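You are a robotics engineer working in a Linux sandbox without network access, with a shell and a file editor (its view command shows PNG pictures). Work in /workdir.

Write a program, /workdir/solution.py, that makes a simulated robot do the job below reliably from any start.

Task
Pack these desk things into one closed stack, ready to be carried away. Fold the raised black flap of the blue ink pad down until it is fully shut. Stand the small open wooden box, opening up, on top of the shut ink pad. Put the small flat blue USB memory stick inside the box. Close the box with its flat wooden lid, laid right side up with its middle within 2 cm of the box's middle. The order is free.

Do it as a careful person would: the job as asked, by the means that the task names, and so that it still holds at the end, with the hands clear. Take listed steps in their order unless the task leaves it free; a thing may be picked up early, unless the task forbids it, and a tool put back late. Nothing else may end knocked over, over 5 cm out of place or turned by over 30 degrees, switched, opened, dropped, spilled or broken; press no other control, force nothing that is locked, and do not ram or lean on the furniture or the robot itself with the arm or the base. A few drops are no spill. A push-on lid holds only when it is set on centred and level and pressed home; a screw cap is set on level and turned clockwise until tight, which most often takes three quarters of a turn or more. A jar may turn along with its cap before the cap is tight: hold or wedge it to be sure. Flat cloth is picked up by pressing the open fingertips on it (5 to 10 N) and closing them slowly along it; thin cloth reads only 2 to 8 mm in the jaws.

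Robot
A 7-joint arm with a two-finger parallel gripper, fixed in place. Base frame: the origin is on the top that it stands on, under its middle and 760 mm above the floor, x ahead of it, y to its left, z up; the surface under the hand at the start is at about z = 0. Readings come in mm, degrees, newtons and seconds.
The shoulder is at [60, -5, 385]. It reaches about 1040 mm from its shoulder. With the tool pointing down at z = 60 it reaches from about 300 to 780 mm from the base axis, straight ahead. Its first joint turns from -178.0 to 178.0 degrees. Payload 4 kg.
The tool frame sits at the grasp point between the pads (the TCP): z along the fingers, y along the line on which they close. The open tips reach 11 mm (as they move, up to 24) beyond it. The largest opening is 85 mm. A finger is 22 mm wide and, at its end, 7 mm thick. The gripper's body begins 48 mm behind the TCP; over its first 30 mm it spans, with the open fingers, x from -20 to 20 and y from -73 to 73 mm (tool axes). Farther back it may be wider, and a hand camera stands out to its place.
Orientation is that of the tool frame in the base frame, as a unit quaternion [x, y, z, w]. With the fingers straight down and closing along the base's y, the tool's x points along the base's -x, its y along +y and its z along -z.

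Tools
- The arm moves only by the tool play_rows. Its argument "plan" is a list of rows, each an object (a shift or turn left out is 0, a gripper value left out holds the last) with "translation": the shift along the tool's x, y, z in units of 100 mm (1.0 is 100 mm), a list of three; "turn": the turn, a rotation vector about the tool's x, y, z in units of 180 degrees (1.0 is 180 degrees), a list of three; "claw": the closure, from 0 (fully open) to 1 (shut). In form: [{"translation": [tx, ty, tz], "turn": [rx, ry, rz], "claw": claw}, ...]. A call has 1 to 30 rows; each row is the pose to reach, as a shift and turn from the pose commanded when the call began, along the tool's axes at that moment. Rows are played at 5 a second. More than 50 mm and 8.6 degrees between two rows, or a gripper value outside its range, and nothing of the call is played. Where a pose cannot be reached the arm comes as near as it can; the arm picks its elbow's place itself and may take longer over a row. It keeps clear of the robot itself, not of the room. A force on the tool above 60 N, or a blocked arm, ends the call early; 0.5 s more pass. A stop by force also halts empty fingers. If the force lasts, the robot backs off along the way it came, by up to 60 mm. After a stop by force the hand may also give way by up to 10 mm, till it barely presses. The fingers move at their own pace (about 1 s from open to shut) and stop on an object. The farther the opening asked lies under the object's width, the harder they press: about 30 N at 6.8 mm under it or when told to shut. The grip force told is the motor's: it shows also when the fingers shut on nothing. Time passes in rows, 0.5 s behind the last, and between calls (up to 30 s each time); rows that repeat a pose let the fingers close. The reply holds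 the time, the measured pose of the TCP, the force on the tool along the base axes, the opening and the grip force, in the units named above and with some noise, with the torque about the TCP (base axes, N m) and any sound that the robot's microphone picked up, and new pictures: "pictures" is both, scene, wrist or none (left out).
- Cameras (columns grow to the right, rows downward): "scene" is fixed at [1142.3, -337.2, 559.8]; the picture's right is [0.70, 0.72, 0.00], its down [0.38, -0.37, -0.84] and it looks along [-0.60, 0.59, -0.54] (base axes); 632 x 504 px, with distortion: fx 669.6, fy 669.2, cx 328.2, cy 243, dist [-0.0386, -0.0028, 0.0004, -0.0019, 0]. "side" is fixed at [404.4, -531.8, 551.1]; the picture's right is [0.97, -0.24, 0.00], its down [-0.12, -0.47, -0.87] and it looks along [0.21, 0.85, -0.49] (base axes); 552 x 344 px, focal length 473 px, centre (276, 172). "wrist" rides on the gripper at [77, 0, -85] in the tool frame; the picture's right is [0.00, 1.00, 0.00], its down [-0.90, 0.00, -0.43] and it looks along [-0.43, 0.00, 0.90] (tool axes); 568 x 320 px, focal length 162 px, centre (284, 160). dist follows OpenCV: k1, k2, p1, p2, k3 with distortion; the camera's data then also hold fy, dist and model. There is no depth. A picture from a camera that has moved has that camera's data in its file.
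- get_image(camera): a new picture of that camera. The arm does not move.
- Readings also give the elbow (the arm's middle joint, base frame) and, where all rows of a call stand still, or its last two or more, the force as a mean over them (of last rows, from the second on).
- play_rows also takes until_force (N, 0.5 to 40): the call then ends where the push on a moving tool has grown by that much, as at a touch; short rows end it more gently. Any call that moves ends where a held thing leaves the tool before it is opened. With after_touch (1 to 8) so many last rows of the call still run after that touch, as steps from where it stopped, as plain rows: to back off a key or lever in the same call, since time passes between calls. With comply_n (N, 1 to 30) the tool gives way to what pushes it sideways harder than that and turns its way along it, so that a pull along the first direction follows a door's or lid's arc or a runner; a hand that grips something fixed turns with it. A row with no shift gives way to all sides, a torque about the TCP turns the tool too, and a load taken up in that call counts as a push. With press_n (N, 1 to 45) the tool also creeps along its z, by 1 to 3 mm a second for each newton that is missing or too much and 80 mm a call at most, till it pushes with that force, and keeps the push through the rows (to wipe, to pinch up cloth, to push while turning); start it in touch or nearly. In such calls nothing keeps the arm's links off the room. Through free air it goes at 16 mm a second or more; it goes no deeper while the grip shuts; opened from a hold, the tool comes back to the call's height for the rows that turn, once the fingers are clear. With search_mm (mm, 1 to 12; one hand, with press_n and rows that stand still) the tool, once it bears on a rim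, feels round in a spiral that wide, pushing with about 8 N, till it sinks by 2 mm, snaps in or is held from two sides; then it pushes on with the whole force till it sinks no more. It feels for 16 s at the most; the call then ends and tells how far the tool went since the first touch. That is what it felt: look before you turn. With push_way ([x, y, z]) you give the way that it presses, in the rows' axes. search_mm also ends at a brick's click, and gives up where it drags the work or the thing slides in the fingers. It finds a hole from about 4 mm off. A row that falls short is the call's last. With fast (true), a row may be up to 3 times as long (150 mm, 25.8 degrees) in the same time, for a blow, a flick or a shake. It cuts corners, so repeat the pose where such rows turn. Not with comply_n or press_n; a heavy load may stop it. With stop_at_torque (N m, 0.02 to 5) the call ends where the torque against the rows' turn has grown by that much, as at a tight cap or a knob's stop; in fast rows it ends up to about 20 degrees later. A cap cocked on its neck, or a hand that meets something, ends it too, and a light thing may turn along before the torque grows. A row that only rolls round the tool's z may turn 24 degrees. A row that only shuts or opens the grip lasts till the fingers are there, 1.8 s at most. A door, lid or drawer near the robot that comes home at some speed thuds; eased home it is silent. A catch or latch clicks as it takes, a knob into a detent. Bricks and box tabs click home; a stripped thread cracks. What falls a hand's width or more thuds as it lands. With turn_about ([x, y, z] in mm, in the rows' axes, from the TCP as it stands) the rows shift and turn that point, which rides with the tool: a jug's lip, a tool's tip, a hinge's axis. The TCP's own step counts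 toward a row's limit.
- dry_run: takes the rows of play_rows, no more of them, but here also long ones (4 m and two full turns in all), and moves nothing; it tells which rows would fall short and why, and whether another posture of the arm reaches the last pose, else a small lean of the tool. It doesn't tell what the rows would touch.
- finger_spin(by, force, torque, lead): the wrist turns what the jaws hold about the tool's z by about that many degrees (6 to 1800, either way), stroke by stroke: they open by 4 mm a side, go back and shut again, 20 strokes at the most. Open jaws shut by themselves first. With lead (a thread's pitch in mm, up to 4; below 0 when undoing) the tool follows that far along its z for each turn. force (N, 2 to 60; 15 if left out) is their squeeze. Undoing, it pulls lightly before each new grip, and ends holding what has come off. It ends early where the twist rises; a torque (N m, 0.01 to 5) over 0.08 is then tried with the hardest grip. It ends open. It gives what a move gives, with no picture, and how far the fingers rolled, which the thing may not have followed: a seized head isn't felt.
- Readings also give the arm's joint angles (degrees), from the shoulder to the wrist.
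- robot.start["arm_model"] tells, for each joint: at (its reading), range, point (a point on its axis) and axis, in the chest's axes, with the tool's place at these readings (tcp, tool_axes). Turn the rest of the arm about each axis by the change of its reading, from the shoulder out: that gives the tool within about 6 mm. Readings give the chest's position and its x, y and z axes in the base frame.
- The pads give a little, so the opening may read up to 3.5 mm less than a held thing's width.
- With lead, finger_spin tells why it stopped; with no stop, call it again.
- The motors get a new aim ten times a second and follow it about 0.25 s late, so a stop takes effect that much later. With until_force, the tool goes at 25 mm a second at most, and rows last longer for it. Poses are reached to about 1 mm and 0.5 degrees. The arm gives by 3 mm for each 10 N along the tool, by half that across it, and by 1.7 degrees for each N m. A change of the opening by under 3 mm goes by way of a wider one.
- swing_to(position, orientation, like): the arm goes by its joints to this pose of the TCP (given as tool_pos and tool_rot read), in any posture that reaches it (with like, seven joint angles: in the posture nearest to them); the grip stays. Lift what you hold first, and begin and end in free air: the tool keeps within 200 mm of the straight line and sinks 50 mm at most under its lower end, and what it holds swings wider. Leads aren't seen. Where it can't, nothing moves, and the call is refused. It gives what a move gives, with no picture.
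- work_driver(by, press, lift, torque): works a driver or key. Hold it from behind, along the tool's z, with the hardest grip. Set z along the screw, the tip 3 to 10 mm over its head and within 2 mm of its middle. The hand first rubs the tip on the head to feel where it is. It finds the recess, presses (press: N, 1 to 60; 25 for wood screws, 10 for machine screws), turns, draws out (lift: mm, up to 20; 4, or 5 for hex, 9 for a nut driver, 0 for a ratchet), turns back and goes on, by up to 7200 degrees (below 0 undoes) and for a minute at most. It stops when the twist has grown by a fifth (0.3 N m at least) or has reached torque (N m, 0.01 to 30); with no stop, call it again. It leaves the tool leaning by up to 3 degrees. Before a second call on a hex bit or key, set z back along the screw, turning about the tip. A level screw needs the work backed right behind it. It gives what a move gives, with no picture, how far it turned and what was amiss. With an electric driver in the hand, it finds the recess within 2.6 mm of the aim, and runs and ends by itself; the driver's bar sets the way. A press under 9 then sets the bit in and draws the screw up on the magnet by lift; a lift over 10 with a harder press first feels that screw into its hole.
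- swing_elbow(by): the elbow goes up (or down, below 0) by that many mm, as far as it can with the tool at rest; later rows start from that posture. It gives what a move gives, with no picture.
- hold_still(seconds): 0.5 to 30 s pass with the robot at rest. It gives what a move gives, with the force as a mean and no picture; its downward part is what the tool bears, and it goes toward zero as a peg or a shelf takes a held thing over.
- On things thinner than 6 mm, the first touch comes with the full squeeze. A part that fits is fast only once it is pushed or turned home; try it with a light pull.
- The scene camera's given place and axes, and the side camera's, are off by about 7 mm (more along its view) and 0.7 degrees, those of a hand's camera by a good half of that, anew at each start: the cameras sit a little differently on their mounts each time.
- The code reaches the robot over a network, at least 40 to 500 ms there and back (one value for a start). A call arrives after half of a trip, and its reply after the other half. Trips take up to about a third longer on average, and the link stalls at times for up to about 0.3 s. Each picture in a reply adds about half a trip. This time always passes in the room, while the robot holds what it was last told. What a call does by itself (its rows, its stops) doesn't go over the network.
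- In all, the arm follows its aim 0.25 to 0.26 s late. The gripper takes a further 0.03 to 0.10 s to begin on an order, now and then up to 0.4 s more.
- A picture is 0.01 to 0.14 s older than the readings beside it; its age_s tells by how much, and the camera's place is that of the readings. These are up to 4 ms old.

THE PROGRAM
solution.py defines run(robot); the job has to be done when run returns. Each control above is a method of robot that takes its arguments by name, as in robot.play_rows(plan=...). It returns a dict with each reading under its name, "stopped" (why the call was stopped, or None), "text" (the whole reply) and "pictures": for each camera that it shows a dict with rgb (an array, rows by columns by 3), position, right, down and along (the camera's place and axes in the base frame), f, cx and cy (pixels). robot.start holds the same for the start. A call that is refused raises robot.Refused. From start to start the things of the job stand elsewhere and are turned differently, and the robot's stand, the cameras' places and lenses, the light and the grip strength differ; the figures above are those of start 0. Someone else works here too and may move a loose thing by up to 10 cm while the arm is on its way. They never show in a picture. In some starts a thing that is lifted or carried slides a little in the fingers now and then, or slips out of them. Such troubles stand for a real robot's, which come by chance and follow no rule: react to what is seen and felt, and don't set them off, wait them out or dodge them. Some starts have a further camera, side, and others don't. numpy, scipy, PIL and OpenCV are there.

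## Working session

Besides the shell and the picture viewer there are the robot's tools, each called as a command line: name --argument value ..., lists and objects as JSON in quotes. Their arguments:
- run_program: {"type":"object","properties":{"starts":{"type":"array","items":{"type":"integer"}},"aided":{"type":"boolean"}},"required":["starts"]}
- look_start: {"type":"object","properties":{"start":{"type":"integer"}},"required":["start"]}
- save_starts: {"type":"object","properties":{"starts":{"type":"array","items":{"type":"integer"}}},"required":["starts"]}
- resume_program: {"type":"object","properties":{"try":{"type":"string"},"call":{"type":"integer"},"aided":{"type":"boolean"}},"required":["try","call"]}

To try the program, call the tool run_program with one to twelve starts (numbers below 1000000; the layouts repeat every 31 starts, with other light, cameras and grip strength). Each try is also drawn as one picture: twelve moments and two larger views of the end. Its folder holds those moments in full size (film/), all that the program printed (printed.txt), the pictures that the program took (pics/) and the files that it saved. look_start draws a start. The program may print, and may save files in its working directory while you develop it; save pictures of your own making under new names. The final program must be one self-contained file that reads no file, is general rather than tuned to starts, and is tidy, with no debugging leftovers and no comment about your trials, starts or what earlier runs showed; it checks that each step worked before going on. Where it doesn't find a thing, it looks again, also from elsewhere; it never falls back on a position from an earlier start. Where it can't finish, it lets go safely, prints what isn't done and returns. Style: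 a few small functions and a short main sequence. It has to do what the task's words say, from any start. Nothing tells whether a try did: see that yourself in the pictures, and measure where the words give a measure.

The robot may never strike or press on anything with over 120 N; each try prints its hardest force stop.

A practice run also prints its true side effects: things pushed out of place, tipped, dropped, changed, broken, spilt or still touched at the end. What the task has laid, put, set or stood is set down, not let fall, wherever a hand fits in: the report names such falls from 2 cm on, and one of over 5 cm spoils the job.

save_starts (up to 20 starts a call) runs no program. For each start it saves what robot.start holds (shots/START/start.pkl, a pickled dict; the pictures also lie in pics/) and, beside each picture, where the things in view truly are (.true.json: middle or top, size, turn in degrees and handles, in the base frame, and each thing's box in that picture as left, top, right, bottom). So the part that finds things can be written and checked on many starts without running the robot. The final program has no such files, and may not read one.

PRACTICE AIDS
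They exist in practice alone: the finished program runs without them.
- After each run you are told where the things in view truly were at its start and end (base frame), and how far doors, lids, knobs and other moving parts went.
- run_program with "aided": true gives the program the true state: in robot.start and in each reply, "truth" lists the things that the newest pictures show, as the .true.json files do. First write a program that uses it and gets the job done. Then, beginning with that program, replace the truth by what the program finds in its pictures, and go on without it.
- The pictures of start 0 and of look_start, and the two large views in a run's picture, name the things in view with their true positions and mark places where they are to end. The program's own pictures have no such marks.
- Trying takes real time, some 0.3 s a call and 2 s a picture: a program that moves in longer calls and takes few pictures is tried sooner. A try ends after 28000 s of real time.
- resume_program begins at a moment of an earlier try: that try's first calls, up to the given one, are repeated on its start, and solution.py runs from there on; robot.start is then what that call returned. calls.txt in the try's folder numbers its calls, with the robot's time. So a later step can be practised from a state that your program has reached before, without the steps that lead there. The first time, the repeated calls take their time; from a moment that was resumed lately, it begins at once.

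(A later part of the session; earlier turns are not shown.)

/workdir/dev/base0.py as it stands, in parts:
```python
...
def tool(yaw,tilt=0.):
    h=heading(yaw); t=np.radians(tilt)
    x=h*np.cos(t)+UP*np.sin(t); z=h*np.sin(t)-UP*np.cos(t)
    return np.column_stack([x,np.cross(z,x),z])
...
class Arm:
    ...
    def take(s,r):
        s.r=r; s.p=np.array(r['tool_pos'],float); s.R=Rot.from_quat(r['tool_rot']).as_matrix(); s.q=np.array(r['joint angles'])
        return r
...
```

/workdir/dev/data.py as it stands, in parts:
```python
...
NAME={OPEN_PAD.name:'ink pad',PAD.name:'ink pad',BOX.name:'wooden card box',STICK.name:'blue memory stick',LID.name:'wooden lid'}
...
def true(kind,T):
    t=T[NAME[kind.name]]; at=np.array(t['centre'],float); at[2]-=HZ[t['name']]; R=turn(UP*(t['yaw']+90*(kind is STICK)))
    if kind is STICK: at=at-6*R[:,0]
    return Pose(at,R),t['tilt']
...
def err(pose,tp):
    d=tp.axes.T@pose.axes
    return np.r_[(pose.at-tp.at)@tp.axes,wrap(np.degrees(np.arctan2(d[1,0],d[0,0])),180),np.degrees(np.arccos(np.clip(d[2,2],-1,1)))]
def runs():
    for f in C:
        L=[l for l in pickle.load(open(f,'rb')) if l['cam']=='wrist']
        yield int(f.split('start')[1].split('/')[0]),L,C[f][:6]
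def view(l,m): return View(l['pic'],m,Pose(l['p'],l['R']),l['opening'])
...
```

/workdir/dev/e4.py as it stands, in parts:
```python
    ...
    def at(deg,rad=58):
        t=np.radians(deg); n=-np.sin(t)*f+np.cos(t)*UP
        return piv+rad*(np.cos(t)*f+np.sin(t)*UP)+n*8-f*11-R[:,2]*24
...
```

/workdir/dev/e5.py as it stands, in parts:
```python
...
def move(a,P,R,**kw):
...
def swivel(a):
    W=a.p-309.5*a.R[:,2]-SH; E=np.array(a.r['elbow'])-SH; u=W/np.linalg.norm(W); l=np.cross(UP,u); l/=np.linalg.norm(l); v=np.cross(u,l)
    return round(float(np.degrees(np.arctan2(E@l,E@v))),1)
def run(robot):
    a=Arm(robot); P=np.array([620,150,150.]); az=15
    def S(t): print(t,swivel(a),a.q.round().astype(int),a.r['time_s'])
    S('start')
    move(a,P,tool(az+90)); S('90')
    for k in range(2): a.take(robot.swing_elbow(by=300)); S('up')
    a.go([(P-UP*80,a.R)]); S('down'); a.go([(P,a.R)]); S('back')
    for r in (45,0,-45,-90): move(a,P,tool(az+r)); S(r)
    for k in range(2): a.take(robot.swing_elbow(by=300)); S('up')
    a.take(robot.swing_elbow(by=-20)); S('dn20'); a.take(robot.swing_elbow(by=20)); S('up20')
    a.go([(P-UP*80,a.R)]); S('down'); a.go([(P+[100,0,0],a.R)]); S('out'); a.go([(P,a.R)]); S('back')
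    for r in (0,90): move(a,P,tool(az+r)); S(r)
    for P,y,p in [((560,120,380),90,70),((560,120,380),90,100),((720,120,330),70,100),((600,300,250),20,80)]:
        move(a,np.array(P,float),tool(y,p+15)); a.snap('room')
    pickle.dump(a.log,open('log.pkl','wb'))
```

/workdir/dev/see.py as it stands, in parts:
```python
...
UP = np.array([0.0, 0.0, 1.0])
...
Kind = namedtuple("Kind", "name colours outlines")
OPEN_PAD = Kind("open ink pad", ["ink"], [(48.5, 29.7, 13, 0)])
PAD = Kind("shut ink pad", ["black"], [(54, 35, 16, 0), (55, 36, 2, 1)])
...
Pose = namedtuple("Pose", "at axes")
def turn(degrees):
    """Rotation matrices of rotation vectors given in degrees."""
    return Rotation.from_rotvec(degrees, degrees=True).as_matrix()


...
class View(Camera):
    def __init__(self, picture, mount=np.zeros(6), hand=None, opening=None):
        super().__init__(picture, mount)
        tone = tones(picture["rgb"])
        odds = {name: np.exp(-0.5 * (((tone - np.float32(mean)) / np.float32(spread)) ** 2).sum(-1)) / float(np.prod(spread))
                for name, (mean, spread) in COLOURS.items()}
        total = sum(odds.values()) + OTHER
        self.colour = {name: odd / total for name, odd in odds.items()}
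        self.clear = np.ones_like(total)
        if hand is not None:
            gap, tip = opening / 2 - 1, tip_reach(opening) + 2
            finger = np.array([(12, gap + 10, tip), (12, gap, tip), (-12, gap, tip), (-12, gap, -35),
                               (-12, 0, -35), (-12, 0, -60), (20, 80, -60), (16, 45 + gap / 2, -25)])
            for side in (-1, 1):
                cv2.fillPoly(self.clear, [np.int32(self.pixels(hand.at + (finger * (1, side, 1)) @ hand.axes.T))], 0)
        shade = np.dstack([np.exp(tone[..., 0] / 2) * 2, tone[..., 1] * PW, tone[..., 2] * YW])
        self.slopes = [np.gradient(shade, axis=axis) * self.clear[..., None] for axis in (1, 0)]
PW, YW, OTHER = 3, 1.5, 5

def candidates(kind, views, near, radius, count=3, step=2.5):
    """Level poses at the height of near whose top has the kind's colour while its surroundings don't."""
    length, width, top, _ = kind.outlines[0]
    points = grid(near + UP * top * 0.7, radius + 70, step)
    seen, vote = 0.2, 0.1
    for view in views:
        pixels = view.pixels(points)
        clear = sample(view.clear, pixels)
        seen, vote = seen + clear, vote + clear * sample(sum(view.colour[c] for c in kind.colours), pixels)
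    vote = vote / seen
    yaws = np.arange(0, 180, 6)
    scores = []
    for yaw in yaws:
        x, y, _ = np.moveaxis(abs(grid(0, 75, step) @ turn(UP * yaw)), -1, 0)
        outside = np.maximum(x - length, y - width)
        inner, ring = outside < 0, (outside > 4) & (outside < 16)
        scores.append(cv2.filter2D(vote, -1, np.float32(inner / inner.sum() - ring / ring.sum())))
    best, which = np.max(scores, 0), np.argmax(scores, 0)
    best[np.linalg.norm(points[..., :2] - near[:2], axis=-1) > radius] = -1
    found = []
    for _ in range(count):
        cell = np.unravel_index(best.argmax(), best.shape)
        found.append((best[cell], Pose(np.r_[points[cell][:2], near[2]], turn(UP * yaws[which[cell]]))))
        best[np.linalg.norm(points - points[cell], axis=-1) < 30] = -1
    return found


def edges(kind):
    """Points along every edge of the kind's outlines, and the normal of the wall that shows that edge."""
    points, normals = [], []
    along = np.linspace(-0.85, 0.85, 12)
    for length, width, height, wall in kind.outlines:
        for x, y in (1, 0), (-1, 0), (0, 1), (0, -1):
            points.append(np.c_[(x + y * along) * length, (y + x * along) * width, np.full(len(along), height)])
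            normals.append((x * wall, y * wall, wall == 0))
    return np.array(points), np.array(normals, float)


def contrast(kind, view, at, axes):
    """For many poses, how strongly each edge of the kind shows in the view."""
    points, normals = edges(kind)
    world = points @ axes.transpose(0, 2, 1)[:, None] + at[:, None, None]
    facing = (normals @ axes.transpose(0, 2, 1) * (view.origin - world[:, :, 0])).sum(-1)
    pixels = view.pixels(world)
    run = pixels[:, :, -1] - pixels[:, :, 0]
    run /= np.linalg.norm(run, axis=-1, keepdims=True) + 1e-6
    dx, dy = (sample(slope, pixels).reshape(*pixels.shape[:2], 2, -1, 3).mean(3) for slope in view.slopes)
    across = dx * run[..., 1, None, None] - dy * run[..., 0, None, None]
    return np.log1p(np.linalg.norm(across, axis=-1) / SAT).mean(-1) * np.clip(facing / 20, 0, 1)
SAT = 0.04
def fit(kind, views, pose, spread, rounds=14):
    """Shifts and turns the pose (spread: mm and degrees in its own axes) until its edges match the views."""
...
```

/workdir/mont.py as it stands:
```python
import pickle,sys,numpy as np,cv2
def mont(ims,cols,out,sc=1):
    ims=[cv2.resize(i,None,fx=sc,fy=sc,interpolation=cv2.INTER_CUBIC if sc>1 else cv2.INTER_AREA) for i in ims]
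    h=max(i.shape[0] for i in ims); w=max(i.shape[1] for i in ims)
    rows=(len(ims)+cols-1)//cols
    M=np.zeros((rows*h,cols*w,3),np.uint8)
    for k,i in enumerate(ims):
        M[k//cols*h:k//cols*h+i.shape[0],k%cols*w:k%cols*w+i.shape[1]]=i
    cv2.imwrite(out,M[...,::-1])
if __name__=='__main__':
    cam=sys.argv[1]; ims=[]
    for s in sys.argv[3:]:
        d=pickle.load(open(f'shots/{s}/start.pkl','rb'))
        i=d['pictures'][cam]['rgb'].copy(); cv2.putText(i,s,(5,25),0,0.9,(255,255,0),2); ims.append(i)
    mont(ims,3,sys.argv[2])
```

View /workdir/v/a.png

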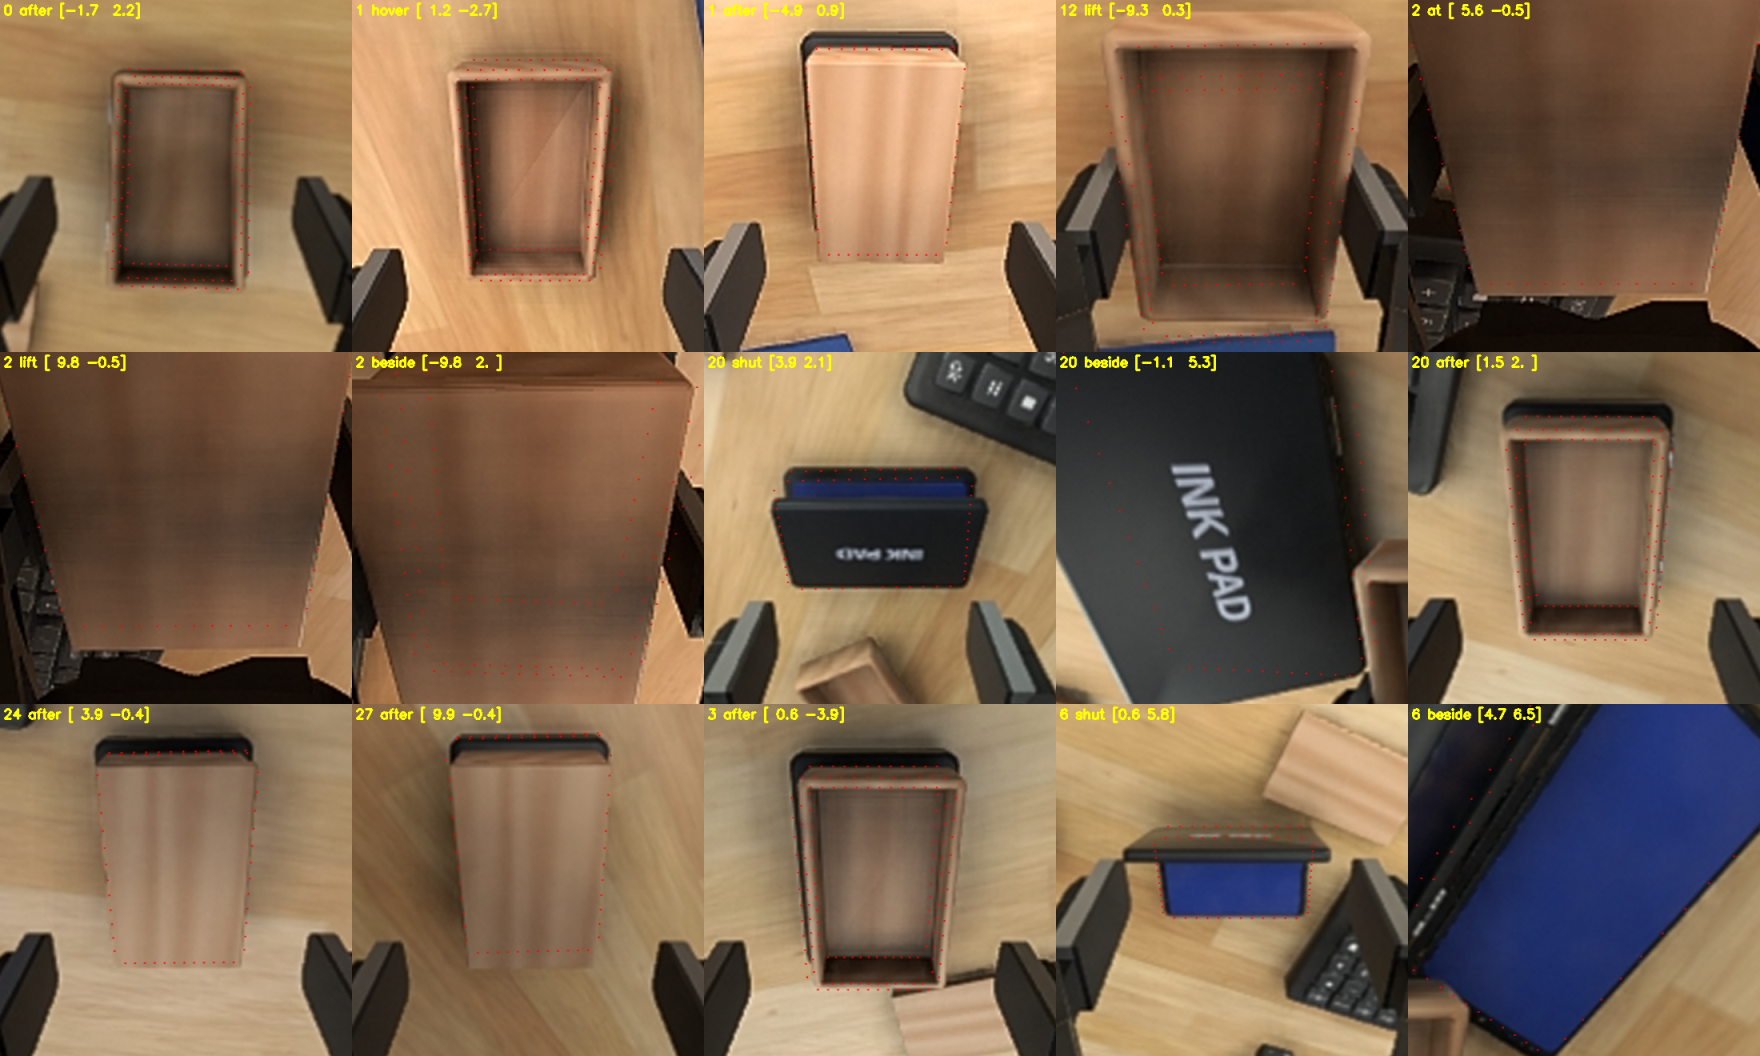

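```bash
cd /workdir && cat > dev/ev3.py <<'E'
from data import *
import see
CASES=[]
for s,L,m in runs():
    for l in L:
        w=l['tag'].split()[0]; nm=l['tag'][len(w)+1:]; ks=[]; T=l['truth']
        if w=='shut': ks=[PAD]
        if w in('hover','at','lift','after'): ks=[k for k in (BOX,STICK,LID) if NAME[k.name]==nm]
        if w=='beside': ks=[PAD if 'box' in nm else BOX]+[k for k in (BOX,LID) if NAME[k.name]==nm]
        for k in ks:
            tp,tilt=true(k,T)
            if tilt>1.5 or (k is PAD and s in(6,20,22)): continue
            if k in(BOX,LID) and np.linalg.norm(np.array(T['wooden lid']['centre'][:2])-T['wooden card box']['centre'][:2])<40 and not(k is LID and w=='after'): continue
            ww=w if w!='beside' else 'lift' if NAME[k.name]==nm else w
            CASES.append((s,l,m,k.name,ww,tp))
def evaluate(show=False,kinds=('box','lid','shut ink pad','stick')):
    R={}; K={k.name:k for k in (see.PAD,see.BOX,see.STICK,see.LID)}; bad=[]
    for s,l,m,kn,w,tp in CASES:
        if kn not in kinds: continue
        v=see.View(l['pic'],m,Pose(l['p'],l['R']),l['opening']); st=Pose(tp.at+[2,-2,0],tp.axes@turn(UP*2)); sc,p=see.fit(K[kn],[v],st,(3,3,0,0,0,3),10)
        sg=np.sign(tp.axes[:,0]@l['R'][:,0]); e=err(p,tp)
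        R.setdefault((kn,w) if show else kn,[]).append(np.r_[e[:2]*sg,e[3],sc])
        if np.hypot(*e[:2])>2.2: bad.append((s,kn,w,e[:2].round(1).tolist()))
    for k,r in R.items():
        r=np.array(r); print('  ',k,len(r),'med',np.median(r[:,:3],0),'mad',np.median(abs(r[:,:3]),0)*1.48,'max',abs(r[:,:3]).max(0),'score %.1f %.1f'%(r[:,3].min(),r[:,3].max()))
    print('  ',bad)
if __name__=='__main__':
    for cfg in sys.argv[1:]:
        print(cfg); exec(cfg,vars(see)); evaluate(kinds=('box','lid'))
E
python - <<'E'
s=open('dev/see.py').read()
s=s.replace('''        self.slopes = [np.gradient(shade, axis=axis) * self.clear[..., None] for axis in (1, 0)]
''','''        slopes = np.gradient(shade, axis=(1, 0))
        level = cv2.GaussianBlur(np.sqrt(np.square(slopes).sum((0, 3))), (0, 0), NS)
        self.slopes = [slope * (self.clear / (1 + level * NORM))[..., None] for slope in slopes]
NS, NORM, WRONG = 2, 0, 1
''')
s=s.replace("for length, width, height, wall in kind.outlines:","for length, width, height, wall, _ in kind.outlines:").replace("length, width, top, _ = kind.outlines[0]","length, width, top = kind.outlines[0][:3]")
s=s.replace("(x + y * along) * length, (y + x * along) * width","(x - y * along) * length, (y + x * along) * width")
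s=s.replace('''    across = dx * run[..., 1, None, None] - dy * run[..., 0, None, None]
''','''    across = dy * run[..., 0, None, None] - dx * run[..., 1, None, None]
    sign = np.repeat([o[4] for o in kind.outlines], 4)[:, None]
    across[..., 0] *= np.where(across[..., 0] * sign < 0, WRONG, 1)
''')
a=s.index('OPEN_PAD ='); b=s.index('Pose = ')
s=s[:a]+'''OPEN_PAD = Kind("open ink pad", ["ink"], [(48.5, 29.7, 13, 0, -1)])
PAD = Kind("shut ink pad", ["black"], [(54, 35, 16, 0, 1), (55, 36, 2, 1, 1)])
BOX = Kind("box", ["dark wood"], [(48.7, 30.3, 24, 0, -1), (45.2, 27, 24, 0, 1), (49, 31, 0.5, 1, 0), (45, 27, 4, -1, 0)])
STICK = Kind("stick", ["blue"], [(22.3, 9.2, 9.5, 0, 1), (22.5, 9.5, 1, 1, 1)])
LID = Kind("lid", ["pale wood"], [(48.5, 30.5, 8, 0, -1), (48.7, 30.7, 3.3, 1, 0)])

'''+s[b:]
open('dev/see.py','w').write(s)
E
(time python dev/ev3.py "WRONG=1" "WRONG=.3" "WRONG=0" > /tmp/o1) 2>&1 | grep real & python dev/ev3.py "WRONG=1;NORM=30;SAT=.04" "WRONG=.3" "WRONG=.3;NORM=60;SAT=.1"; wait; cat /tmp/o1
```

```text
real	1m43.808s
WRONG=1;NORM=30;SAT=.04
   box 95 med [ 0.11 -0.08 -0.04] mad [0.85 0.72 0.29] max [1.98 3.9  0.9 ] score 3.2 7.0
   lid 72 med [-0.33 -0.14  0.06] mad [1.06 0.67 0.3 ] max [4.91 1.3  1.02] score 2.0 3.5
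   [(0, 'box', 'after', [-1.7, 2.3]), (1, 'lid', 'after', [-4.9, 1.0]), (20, 'box', 'after', [1.6, 2.0]), (3, 'box', 'after', [0.6, -3.9])]
WRONG=.3
   box 95 med [ 0.1  -0.07 -0.07] mad [0.87 0.72 0.33] max [1.96 1.73 1.55] score 3.2 6.8
   lid 72 med [-0.35 -0.09  0.04] mad [1.1 0.6 0.3] max [4.92 1.36 0.98] score 1.4 3.4
   [(1, 'lid', 'after', [-4.9, 0.9])]
WRONG=.3;NORM=60;SAT=.1
   box 95 med [ 0.1  -0.06 -0.06] mad [0.86 0.72 0.29] max [1.97 1.76 1.42] score 0.9 2.0
   lid 72 med [-0.37 -0.08  0.07] mad [1.06 0.61 0.33] max [4.9  1.37 0.99] score 0.4 1.0
   [(1, 'lid', 'after', [-4.9, 1.0])]
WRONG=1
   box 95 med [ 0.2  -0.04 -0.1 ] mad [0.77 0.67 0.3 ] max [9.3  3.89 1.93] score 8.9 18.9
   lid 72 med [-0.23 -0.06 -0.02] mad [0.97 0.62 0.31] max [9.86 1.31 1.34] score 4.1 7.5
   [(0, 'box', 'after', [-1.7, 2.2]), (1, 'box', 'hover', [1.2, -2.7]), (1, 'lid', 'after', [-4.9, 1.0]), (12, 'box', 'lift', [-9.3, 0.3]), (20, 'box', 'after', [1.5, 2.0]), (24, 'lid', 'after', [3.8, -0.4]), (27, 'lid', 'after', [9.9, -0.4]), (3, 'box', 'after', [0.6, -3.9])]
WRONG=.3
   box 95 med [ 0.08 -0.1  -0.07] mad [0.81 0.67 0.28] max [9.45 1.67 1.78] score 8.9 18.2
   lid 72 med [-0.18 -0.03  0.03] mad [0.97 0.58 0.28] max [4.92 1.35 0.99] score 3.1 7.5
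   [(1, 'lid', 'after', [-4.9, 1.0]), (12, 'box', 'lift', [-9.5, -0.0]), (24, 'lid', 'after', [3.9, -0.0]), (27, 'lid', 'after', [4.8, -0.8]), (3, 'lid', 'after', [3.7, -0.1])]
WRONG=0
   box 95 med [ 0.08 -0.11 -0.1 ] mad [0.81 0.68 0.31] max [9.58 1.67 1.92] score 8.9 18.1
   lid 72 med [-0.19 -0.08  0.01] mad [0.95 0.61 0.29] max [4.92 1.34 0.99] score 2.9 7.5
   [(1, 'lid', 'after', [-4.9, 1.0]), (12, 'box', 'lift', [-9.6, -0.0]), (24, 'lid', 'after', [3.9, 0.0]), (27, 'lid', 'after', [4.8, -0.8]), (3, 'lid', 'after', [3.7, -0.1])]
```

```bash
cd /workdir && sed -i 's/^NS, NORM, WRONG = .*/NS, NORM, WRONG = 2, 40, .3/' dev/see.py && cat > dev/ev4.py <<'E'
from ev3 import *
if sys.argv[1]=='a':
    evaluate(True)
    for s,L,m in runs():
        for l in L:
            if l['tag']=='beside wooden lid':
                v=view(l,m); o=[]
                for k in (BOX,LID):
                    tp,tilt=true(k,l['truth']); sc,p=fit(k,[v],tp,(3,3,0,0,0,3)); o.append(np.r_[(p.at-tp.at)@l['R'][:,:2],err(p,tp)[3],tilt])
                if np.linalg.norm(true(BOX,l['truth'])[0].at-tp.at)>40: print(s,(o[0]-o[1])[:3],o[1][3],end='; ')
else:
    R={}; K={k.name:k for k in (PAD,BOX,STICK,LID)}
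    for s,l,m,kn,w,tp in CASES:
        v=view(l,m); sc0,_=fit(K[kn],[v],tp,(3,3,0,0,0,3),10); sc,p=fit(K[kn],[v],tp,(3,3,4,4,4,3),20); R.setdefault((kn,w),[]).append(np.r_[err(p,tp),sc/sc0])
    for k,r in R.items():
        r=np.array(r); print(k,'med',np.median(r,0)[2:],'max',abs(r).max(0))
    for s,L,m in runs():
        for l in L:
            w=l['tag'].split()[0]; nm=l['tag'][len(w)+1:]
            for k in (BOX,LID):
                if w in('hover','dropped','after') and nm==NAME[k.name]:
                    tp,tilt=true(k,l['truth'])
                    if tilt>1.5:
                        v=view(l,m); h=l['truth']['ink pad']['foot_top_z'][0]; sc0,_=fit(k,[v],Pose(np.r_[tp.at[:2],h],tp.axes),(3,3,0,0,0,3),10); sc,p=fit(k,[v],tp,(4,4,6,8,8,4),20); print(s,l['tag'],tilt,err(p,tp),'%.1f %.1f'%(sc0,sc))
E
python dev/ev4.py b > /tmp/o1 & python dev/ev4.py a; wait; echo; cat /tmp/o1
```

```text
   ('shut ink pad', 'shut') 9 med [-0.05 -0.63  0.16] mad [0.63 0.93 0.24] max [0.87 1.25 0.84] score 2.7 3.0
   ('box', 'hover') 15 med [ 0.49 -0.53  0.02] mad [1.   0.81 0.29] max [1.43 1.5  0.82] score 4.4 5.7
   ('box', 'at') 15 med [ 0.16 -0.28 -0.09] mad [0.59 0.75 0.28] max [1.02 1.19 0.54] score 4.2 5.4
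   ('box', 'lift') 24 med [ 0.1   0.17 -0.16] mad [0.89 0.68 0.29] max [1.4  1.44 1.56] score 3.6 5.1
   ('shut ink pad', 'beside') 9 med [-0.19  1.07 -0.07] mad [0.52 1.79 0.26] max [1.41 1.59 0.54] score 2.0 2.7
   ('box', 'after') 11 med [-0.6   0.14 -0.08] mad [1.14 0.61 0.27] max [1.64 1.2  0.5 ] score 4.9 5.6
   ('box', 'beside') 30 med [-0.11 -0.07 -0.06] mad [0.81 0.46 0.32] max [1.94 1.74 0.99] score 2.7 5.5
   ('lid', 'hover') 16 med [-0.91  0.13  0.01] mad [1.34 0.92 0.19] max [1.73 1.28 0.52] score 1.9 2.5
   ('lid', 'at') 16 med [0.06 0.03 0.02] mad [0.35 0.85 0.24] max [1.16 1.11 0.82] score 1.6 2.3
   ('lid', 'lift') 30 med [-0.27 -0.15  0.07] mad [0.96 0.46 0.4 ] max [1.37 1.35 1.03] score 1.2 2.9
   ('lid', 'after') 10 med [-0.99 -0.22  0.26] mad [1.57 0.5  0.39] max [4.9  1.21 0.91] score 2.0 2.5
   [(1, 'lid', 'after', [-4.9, 0.9])]
0 [-0.08 -0.54 -0.21] 0.0; 1 [-1.33 -0.53 -0.04] 0.0; 10 [ 0.3  -0.69 -0.28] 0.0; 12 [-0.34 -0.5   0.31] 0.0; 12 [ 0.44  0.25 -0.84] 14.0; 2 [-0.2   0.74 -1.15] 1.0; 20 [-1.53 -1.17 -0.08] 1.0; 22 [ 0.36  0.51 -1.17] 0.0; 22 [-0.18  1.2   0.64] 0.0; 22 [ 0.5   1.   -0.59] 0.0; 22 [-0.37  0.87 -0.04] 0.0; 24 [-0.48  0.06 -0.01] 0.0; 27 [ 0.32  0.99 -0.39] 0.0; 3 [-0.22 -0.09 -0.27] 1.0; 6 [-0.48 -0.34 -1.03] 0.0; 7 [0.17 0.19 0.09] 1.0; 
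('shut ink pad', 'shut') med [-1.39 -0.03  0.89  1.03] max [0.88 0.77 2.79 0.97 4.26 1.05]
('box', 'hover') med [ 0.83 -0.05  3.29  1.05] max [1.44 2.32 2.31 0.75 4.64 1.09]
('box', 'at') med [-0.3  -0.27  2.33  1.04] max [2.18 1.63 1.71 1.17 3.7  1.13]
('box', 'lift') med [-0.53 -0.28  2.15  1.07] max [2.71 1.29 2.54 1.2  3.5  1.12]
('shut ink pad', 'beside') med [-1.11  0.03  2.24  1.05] max [1.32 0.99 3.09 1.21 4.46 1.1 ]
('box', 'after') med [-0.42  0.1   2.13  1.04] max [1.85 1.67 2.31 0.59 3.22 1.1 ]
('box', 'beside') med [-1.29 -0.15  1.81  1.05] max [2.23 4.25 5.71 1.92 4.96 1.19]
('lid', 'hover') med [-1.42  0.04  2.04  1.04] max [ 2.64  1.5   4.71  1.89 19.08  1.34]
('lid', 'at') med [-0.58  0.02  0.81  1.01] max [2.33 1.21 2.77 0.63 1.49 1.09]
('lid', 'lift') med [-0.69  0.01  1.17  1.05] max [ 1.9   4.59  6.5   2.65 14.16  1.3 ]
('lid', 'after') med [-0.82  0.39  1.49  1.04] max [ 4.82  1.04  4.74  1.67 18.92  1.38]
12 dropped wooden lid 20 [ 0.7   0.74 -2.9  -0.1  19.23] 2.2 2.9
12 hover wooden lid 20 [ 0.02  1.97 -0.69  0.03 20.52] 2.1 3.2
12 after wooden lid 14 [ 1.77 -2.99 -7.19  1.05 11.75] 2.0 2.5
```

```bash
cd /workdir && cat > dev/st.py <<'E'
from data import *
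SH=np.array([60,0,385.])
def pol(p): return '%4d/%3d'%(np.hypot(p[0]-60,p[1]),np.degrees(np.arctan2(p[1],p[0]-60)))
for s in range(31):
    d=pickle.load(open(f'shots/{s}/start.pkl','rb')); T={}
    for f in glob.glob(f'shots/{s}/pics/*.true.json'): T.update({t['name']:t for t in json.load(open(f))['things']})
    p=np.array(d['tool_pos']); R=Rotation.from_quat(d['tool_rot']).as_matrix()
    W=p-309.5*R[:,2]-SH; E=np.array(d['elbow'])-SH; u=W/np.linalg.norm(W); l=np.cross(UP,u); l/=np.linalg.norm(l); v=np.cross(u,l)
    N=['ink pad','wooden card box','blue memory stick','wooden lid']; mid=np.mean([T[n]['centre'] for n in N],0)
    if s==0: print([(n,t['centre'],t['size']) for n,t in T.items() if 'size' in t and n not in N and t['centre'][0]>350])
    print(s,'h',T['ink pad']['foot_top_z'][0],'tcp',pol(p),int(p[2]),'j7 %4d sw %3d'%(d['joint angles'][6],np.degrees(np.arctan2(E@l,E@v))),'mid',pol(mid),'|',*[pol(T[n]['centre']) for n in N],'| bot',*[pol(t['centre']) for n,t in T.items() if 'bottle' in n and 'cap' not in n and 'size' in t][:2])
E
python dev/st.py
```

```text
[('battery pack', [450.0, 420.0, 28.0], [36.0, 20.0, 55.0]), ('lid', [620.0, 530.0, 210.0], [32.0, 32.0, 13.0]), ('spray bottle', [525.0, 495.0, 112.0], [99.0, 52.0, 225.0]), ('battery charger', [370.0, 400.0, 17.0], [90.0, 80.0, 34.0]), ('water bottle', [620.0, 530.0, 107.0], [64.0, 64.0, 213.0])]
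0 h 0.0 tcp  516/ 23 269 j7  137 sw -24 mid  681/ 10 |  662/ 15  827/ 13  711/  3  532/  8 | bot  679/ 46  771/ 43
1 h -40.0 tcp  500/ 34 265 j7  136 sw -12 mid  522/ 24 |  586/ 14  425/ 10  520/ 36  596/ 34 | bot
2 h 0.0 tcp  540/ 90 249 j7   92 sw   2 mid  679/ 55 |  582/ 65  759/ 63  732/ 51  678/ 43 | bot  722/ 93  813/ 89
3 h 0.0 tcp  505/ 50 303 j7  126 sw  -5 mid  532/ 12 |  463/ 18  632/ 17  567/  9  478/  4 | bot  629/ 59  710/ 54
4 h 0.0 tcp  497/ 41 259 j7  133 sw  -7 mid  506/ 17 |  510/ 14  614/ 34  567/  9  377/  3 | bot  629/ 59  710/ 54
5 h 0.0 tcp  462/  9 310 j7  143 sw -32 mid  467/ 13 |  386/ 12  623/ 26  567/  9  328/ -5 | bot
6 h -40.0 tcp  383/ 13 289 j7  142 sw -23 mid  573/ 23 |  635/ 16  449/ 19  520/ 36  706/ 23 | bot  597/-17
7 h 0.0 tcp  495/ 36 294 j7  136 sw  -9 mid  548/ 16 |  573/ 20  652/ 27  567/  9  428/  4 | bot  629/ 59  710/ 54
8 h 0.0 tcp  462/ 44 235 j7  131 sw  -5 mid  655/ 16 |  611/ 21  782/ 25  765/  6  488/ 12 | bot  749/ 46
9 h 0.0 tcp  406/ 47 304 j7  129 sw  -4 mid  723/ 11 |  634/ 22  799/ 15  765/  6  724/  0 | bot  749/ 46
10 h 0.0 tcp  487/-22 321 j7 -140 sw  19 mid  678/  9 |  668/  6  818/ 19  765/  6  479/  2 | bot
11 h 0.0 tcp  518/-15 276 j7 -140 sw  28 mid  518/ 20 |  452/ 33  583/ 26  567/  9  498/ 12 | bot
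12 h -40.0 tcp  488/-25 210 j7 -137 sw  15 mid  566/ 25 |  627/ 14  491/ 15  520/ 36  663/ 35 | bot  597/-17  680/-12
13 h 0.0 tcp  502/ 63 292 j7  112 sw  -6 mid  506/ 15 |  471/ 24  623/ 23  567/  9  390/  1 | bot  629/ 59  710/ 54
14 h 0.0 tcp  383/ 38 324 j7  135 sw  -6 mid  542/ 16 |  599/ 18  654/ 30  567/  9  388/  1 | bot  629/ 59  710/ 54
15 h 0.0 tcp  484/-10 253 j7 -143 sw  26 mid  508/ 20 |  498/ 33  696/ 21  567/  9  294/ 15 | bot
16 h 0.0 tcp  519/ 61 297 j7  115 sw  -6 mid  502/ 15 |  480/ 14  624/ 28  567/  9  363/  4 | bot  629/ 59  710/ 54
17 h 0.0 tcp  517/ 33 310 j7  137 sw -13 mid  499/ 21 |  486/ 35  626/ 27  567/  9  356/  9 | bot  629/ 59  710/ 54
18 h -40.0 tcp  484/  9 305 j7  139 sw -41 mid  602/ 35 |  629/ 34  477/ 25  551/ 40  763/ 38 | bot  584/-12  671/ -8
19 h 0.0 tcp  501/ 29 290 j7  137 sw -17 mid  539/ 13 |  508/ 18  716/ 19  567/  9  378/  3 | bot  629/ 59  710/ 54
20 h -40.0 tcp  408/ 22 229 j7  136 sw -19 mid  616/ 24 |  651/ 18  506/ 19  520/ 36  801/ 25 | bot  597/-17
21 h -40.0 tcp  447/ 52 222 j7  124 sw  -4 mid  584/ 21 |  591/ 11  465/ 16  520/ 36  790/ 23 | bot
22 h -40.0 tcp  452/  5 305 j7  141 sw -39 mid  553/ 31 |  641/ 26  334/ 26  520/ 36  722/ 33 | bot  597/-17  680/-12
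23 h -40.0 tcp  391/ 29 271 j7  137 sw -13 mid  592/ 32 |  654/ 24  389/ 31  551/ 40  788/ 33 | bot
24 h 0.0 tcp  502/  6 295 j7  143 sw -40 mid  509/ 15 |  383/ 18  608/ 23  567/  9  488/ 10 | bot
25 h 0.0 tcp  491/ 32 345 j7  137 sw -15 mid  468/ 21 |  459/ 22  552/ 37  567/  9  335/ 11 | bot  629/ 59  710/ 54
26 h 0.0 tcp  441/100 268 j7   75 sw  -5 mid  657/ 61 |  580/ 72  749/ 68  691/ 56  643/ 49 | bot  729/ 98
27 h 0.0 tcp  485/ 14 299 j7  139 sw -32 mid  545/ 20 |  622/ 18  680/ 30  567/  9  332/ 20 | bot
28 h 0.0 tcp  484/-12 265 j7 -143 sw  25 mid  532/ 13 |  507/ 15  629/ 29  567/  9  471/ -3 | bot
29 h 0.0 tcp  410/ 32 309 j7  136 sw -12 mid  380/ 22 |  379/ 31  484/ 38  371/ 14  348/ -2 | bot  616/ 70
30 h -40.0 tcp  478/ -5 243 j7 -147 sw  27 mid  586/ 25 |  654/ 19  530/ 22  520/ 36  655/ 27 | bot  597/-17  680/-12
```

```bash
cd /workdir && python - <<'E'
s=open('dev/e5.py').read(); s=s[:s.index('def run(robot)')]
s+='''def run(robot):
    a=Arm(robot); P=np.array([620,150,150.]); az=15
    def S(t): print(t,swivel(a),a.q.round().astype(int).tolist(),a.r['time_s'])
    def fix(t):
        p=a.p; s0=swivel(a); t0=a.r['time_s']
        a.take(robot.swing_to(position=a.r['tool_pos'],orientation=a.r['tool_rot'],like=(a.q+(20-a.q[2])*np.array([.55,0,1,0,-.7,0,.55])).tolist())); print(t,s0,'>',swivel(a),a.q.round().astype(int).tolist(),(a.p-p).round(1),round(a.r['time_s']-t0,1))
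    move(a,P,tool(az+130)); fix('130')
    for r in (45,0,-90,-130,-60,0): move(a,P,tool(az+r)); fix(r)
    for P,y,p in [((740,150,110),30,0),((800,150,110),30,30),((880,150,110),15,45),((380,60,110),100,0),((340,30,110),0,0)]:
        move(a,np.array(P,float),tool(y,p)); fix((P[0],p))
'''
open('dev/e6.py','w').write(s)
E
cat dev/base0.py dev/e6.py > solution.py
```

```text
(no output)
```

run_program --starts '[0]' --aided true

```text
start 0: the program ran to its end; ended at 52 s after 24 calls; force stops 0; side effects: none; picture: runs/009_start0/film.png
truly, at the start (base frame, mm): ink pad lid middle [646.0, 166.0, 41.0], turned to 110.1 degrees (shut 0.0, open 180.0); wooden card box middle [865.0, 193.0, 12.0], turned 145.0 degrees; ink pad middle [700.0, 173.0, 7.0], turned 97.0 degrees; blue memory stick middle [770.0, 42.0, 5.0], turned 0.0 degrees; wooden lid middle [587.0, 75.0, 4.0], turned 0.0 degrees; battery pack middle [460.0, 350.0, 28.0], turned 0.0 degrees; spray bottle trigger middle [555.0, 487.0, 180.0], turned to -0.0 degrees (shut 0.0, open 20.0); battery pack middle [450.0, 420.0, 28.0], turned 10.0 degrees; lid middle [620.0, 530.0, 210.0], turned 0.0 degrees; spray bottle middle [525.0, 495.0, 112.0], turned 165.0 degrees; battery charger middle [370.0, 400.0, 17.0], turned 0.0 degrees; keyboard middle [280.0, 185.0, 13.0], turned 1.0 degrees; water bottle middle [620.0, 530.0, 107.0], turned 0.0 degrees; orange memory stick middle [270.0, 308.0, 5.0], turned 20.0 degrees; microfibre cloth middle [727.0, 419.0, 3.0]
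truly, at the end (base frame, mm): ink pad lid middle [646.0, 166.0, 41.0], turned to 110.1 degrees (shut 0.0, open 180.0); wooden card box middle [865.0, 193.0, 12.0], turned 145.0 degrees; ink pad middle [700.0, 173.0, 7.0], turned 97.0 degrees; blue memory stick middle [770.0, 42.0, 5.0], turned 0.0 degrees; wooden lid middle [587.0, 75.0, 4.0], turned 0.0 degrees; keyboard middle [280.0, 185.0, 13.0], turned 1.0 degrees; orange memory stick middle [270.0, 308.0, 5.0], turned 20.0 degrees; battery pack middle [460.0, 350.0, 28.0], turned 0.0 degrees; battery charger middle [370.0, 400.0, 17.0], turned 0.0 degrees; backup key middle [176.0, 368.0, 30.0], slid to -0.0 (shut 0.0, open 2.0); backup hub middle [150.0, 360.0, 14.0], turned 0.0 degrees; valve log card middle [-15.0, 185.0, 0.0], turned -13.0 degrees; battery pack middle [450.0, 420.0, 28.0], turned 10.0 degrees
truly, parts that move: ink pad lid turns from 0 (shut) to 180 (open) degrees: 110.1 at the start, 110.1 to 110.1 on the way, 110.1 at the end; spray bottle trigger turns from 0 (shut) to 20 (open) degrees: -0 at the start, -0 to -0 on the way, -0 at the end; backup key slides from 0 (shut) to 2 (open) mm: -0 at the start, -0 to -0 on the way, -0 at the end
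130 -19.6 > 7.5 [21, 52, 12, 76, -11, 54, 138] [0.  0.2 0. ] 2.7
45 23.6 > 13.7 [25, 52, 19, 76, -19, 55, 58] [0.4 0.  0.4] 1.7
0 21.6 > 13.8 [25, 52, 20, 76, -19, 55, 13] [ 0.2 -0.6  0.1] 1.4
-90 31.9 > 18.6 [28, 53, 24, 76, -24, 56, -73] [ 0.  -0.2 -0.1] 1.8
-130 26.1 > 15.8 [26, 52, 22, 76, -21, 55, -115] [ 0.4  0.  -0.1] 1.6
-60 1.9 > 12.3 [24, 52, 18, 76, -17, 54, -48] [-0.7 -0.5 -0.1] 1.6
0 0.2 > 11.1 [24, 52, 17, 76, -16, 54, 11] [ 0.1  0.3 -0.4] 1.7
(740, 0) 8.1 > 15.2 [17, 71, 18, 38, -18, 72, 24] [ 0.1 -0.1 -0.4] 1.2
(800, 30) 4.3 > 14.0 [15, 63, 18, 69, -55, 32, 64] [-0.5 -0.1 -0.5] 1.8
(880, 45) -2.2 > 15.8 [17, 68, 19, 66, -90, 16, 81] [-0.1  0.3 -0.5] 2.1
(380, 0) 11.1 > 10.4 [25, 37, 20, 131, -42, 17, 132] [ 0.4  0.1 -0.2] 1.1
(340, 0) 21.3 > 13.6 [24, 36, 25, 139, -63, 16, 58] [0.  0.  0.2] 1.7
```

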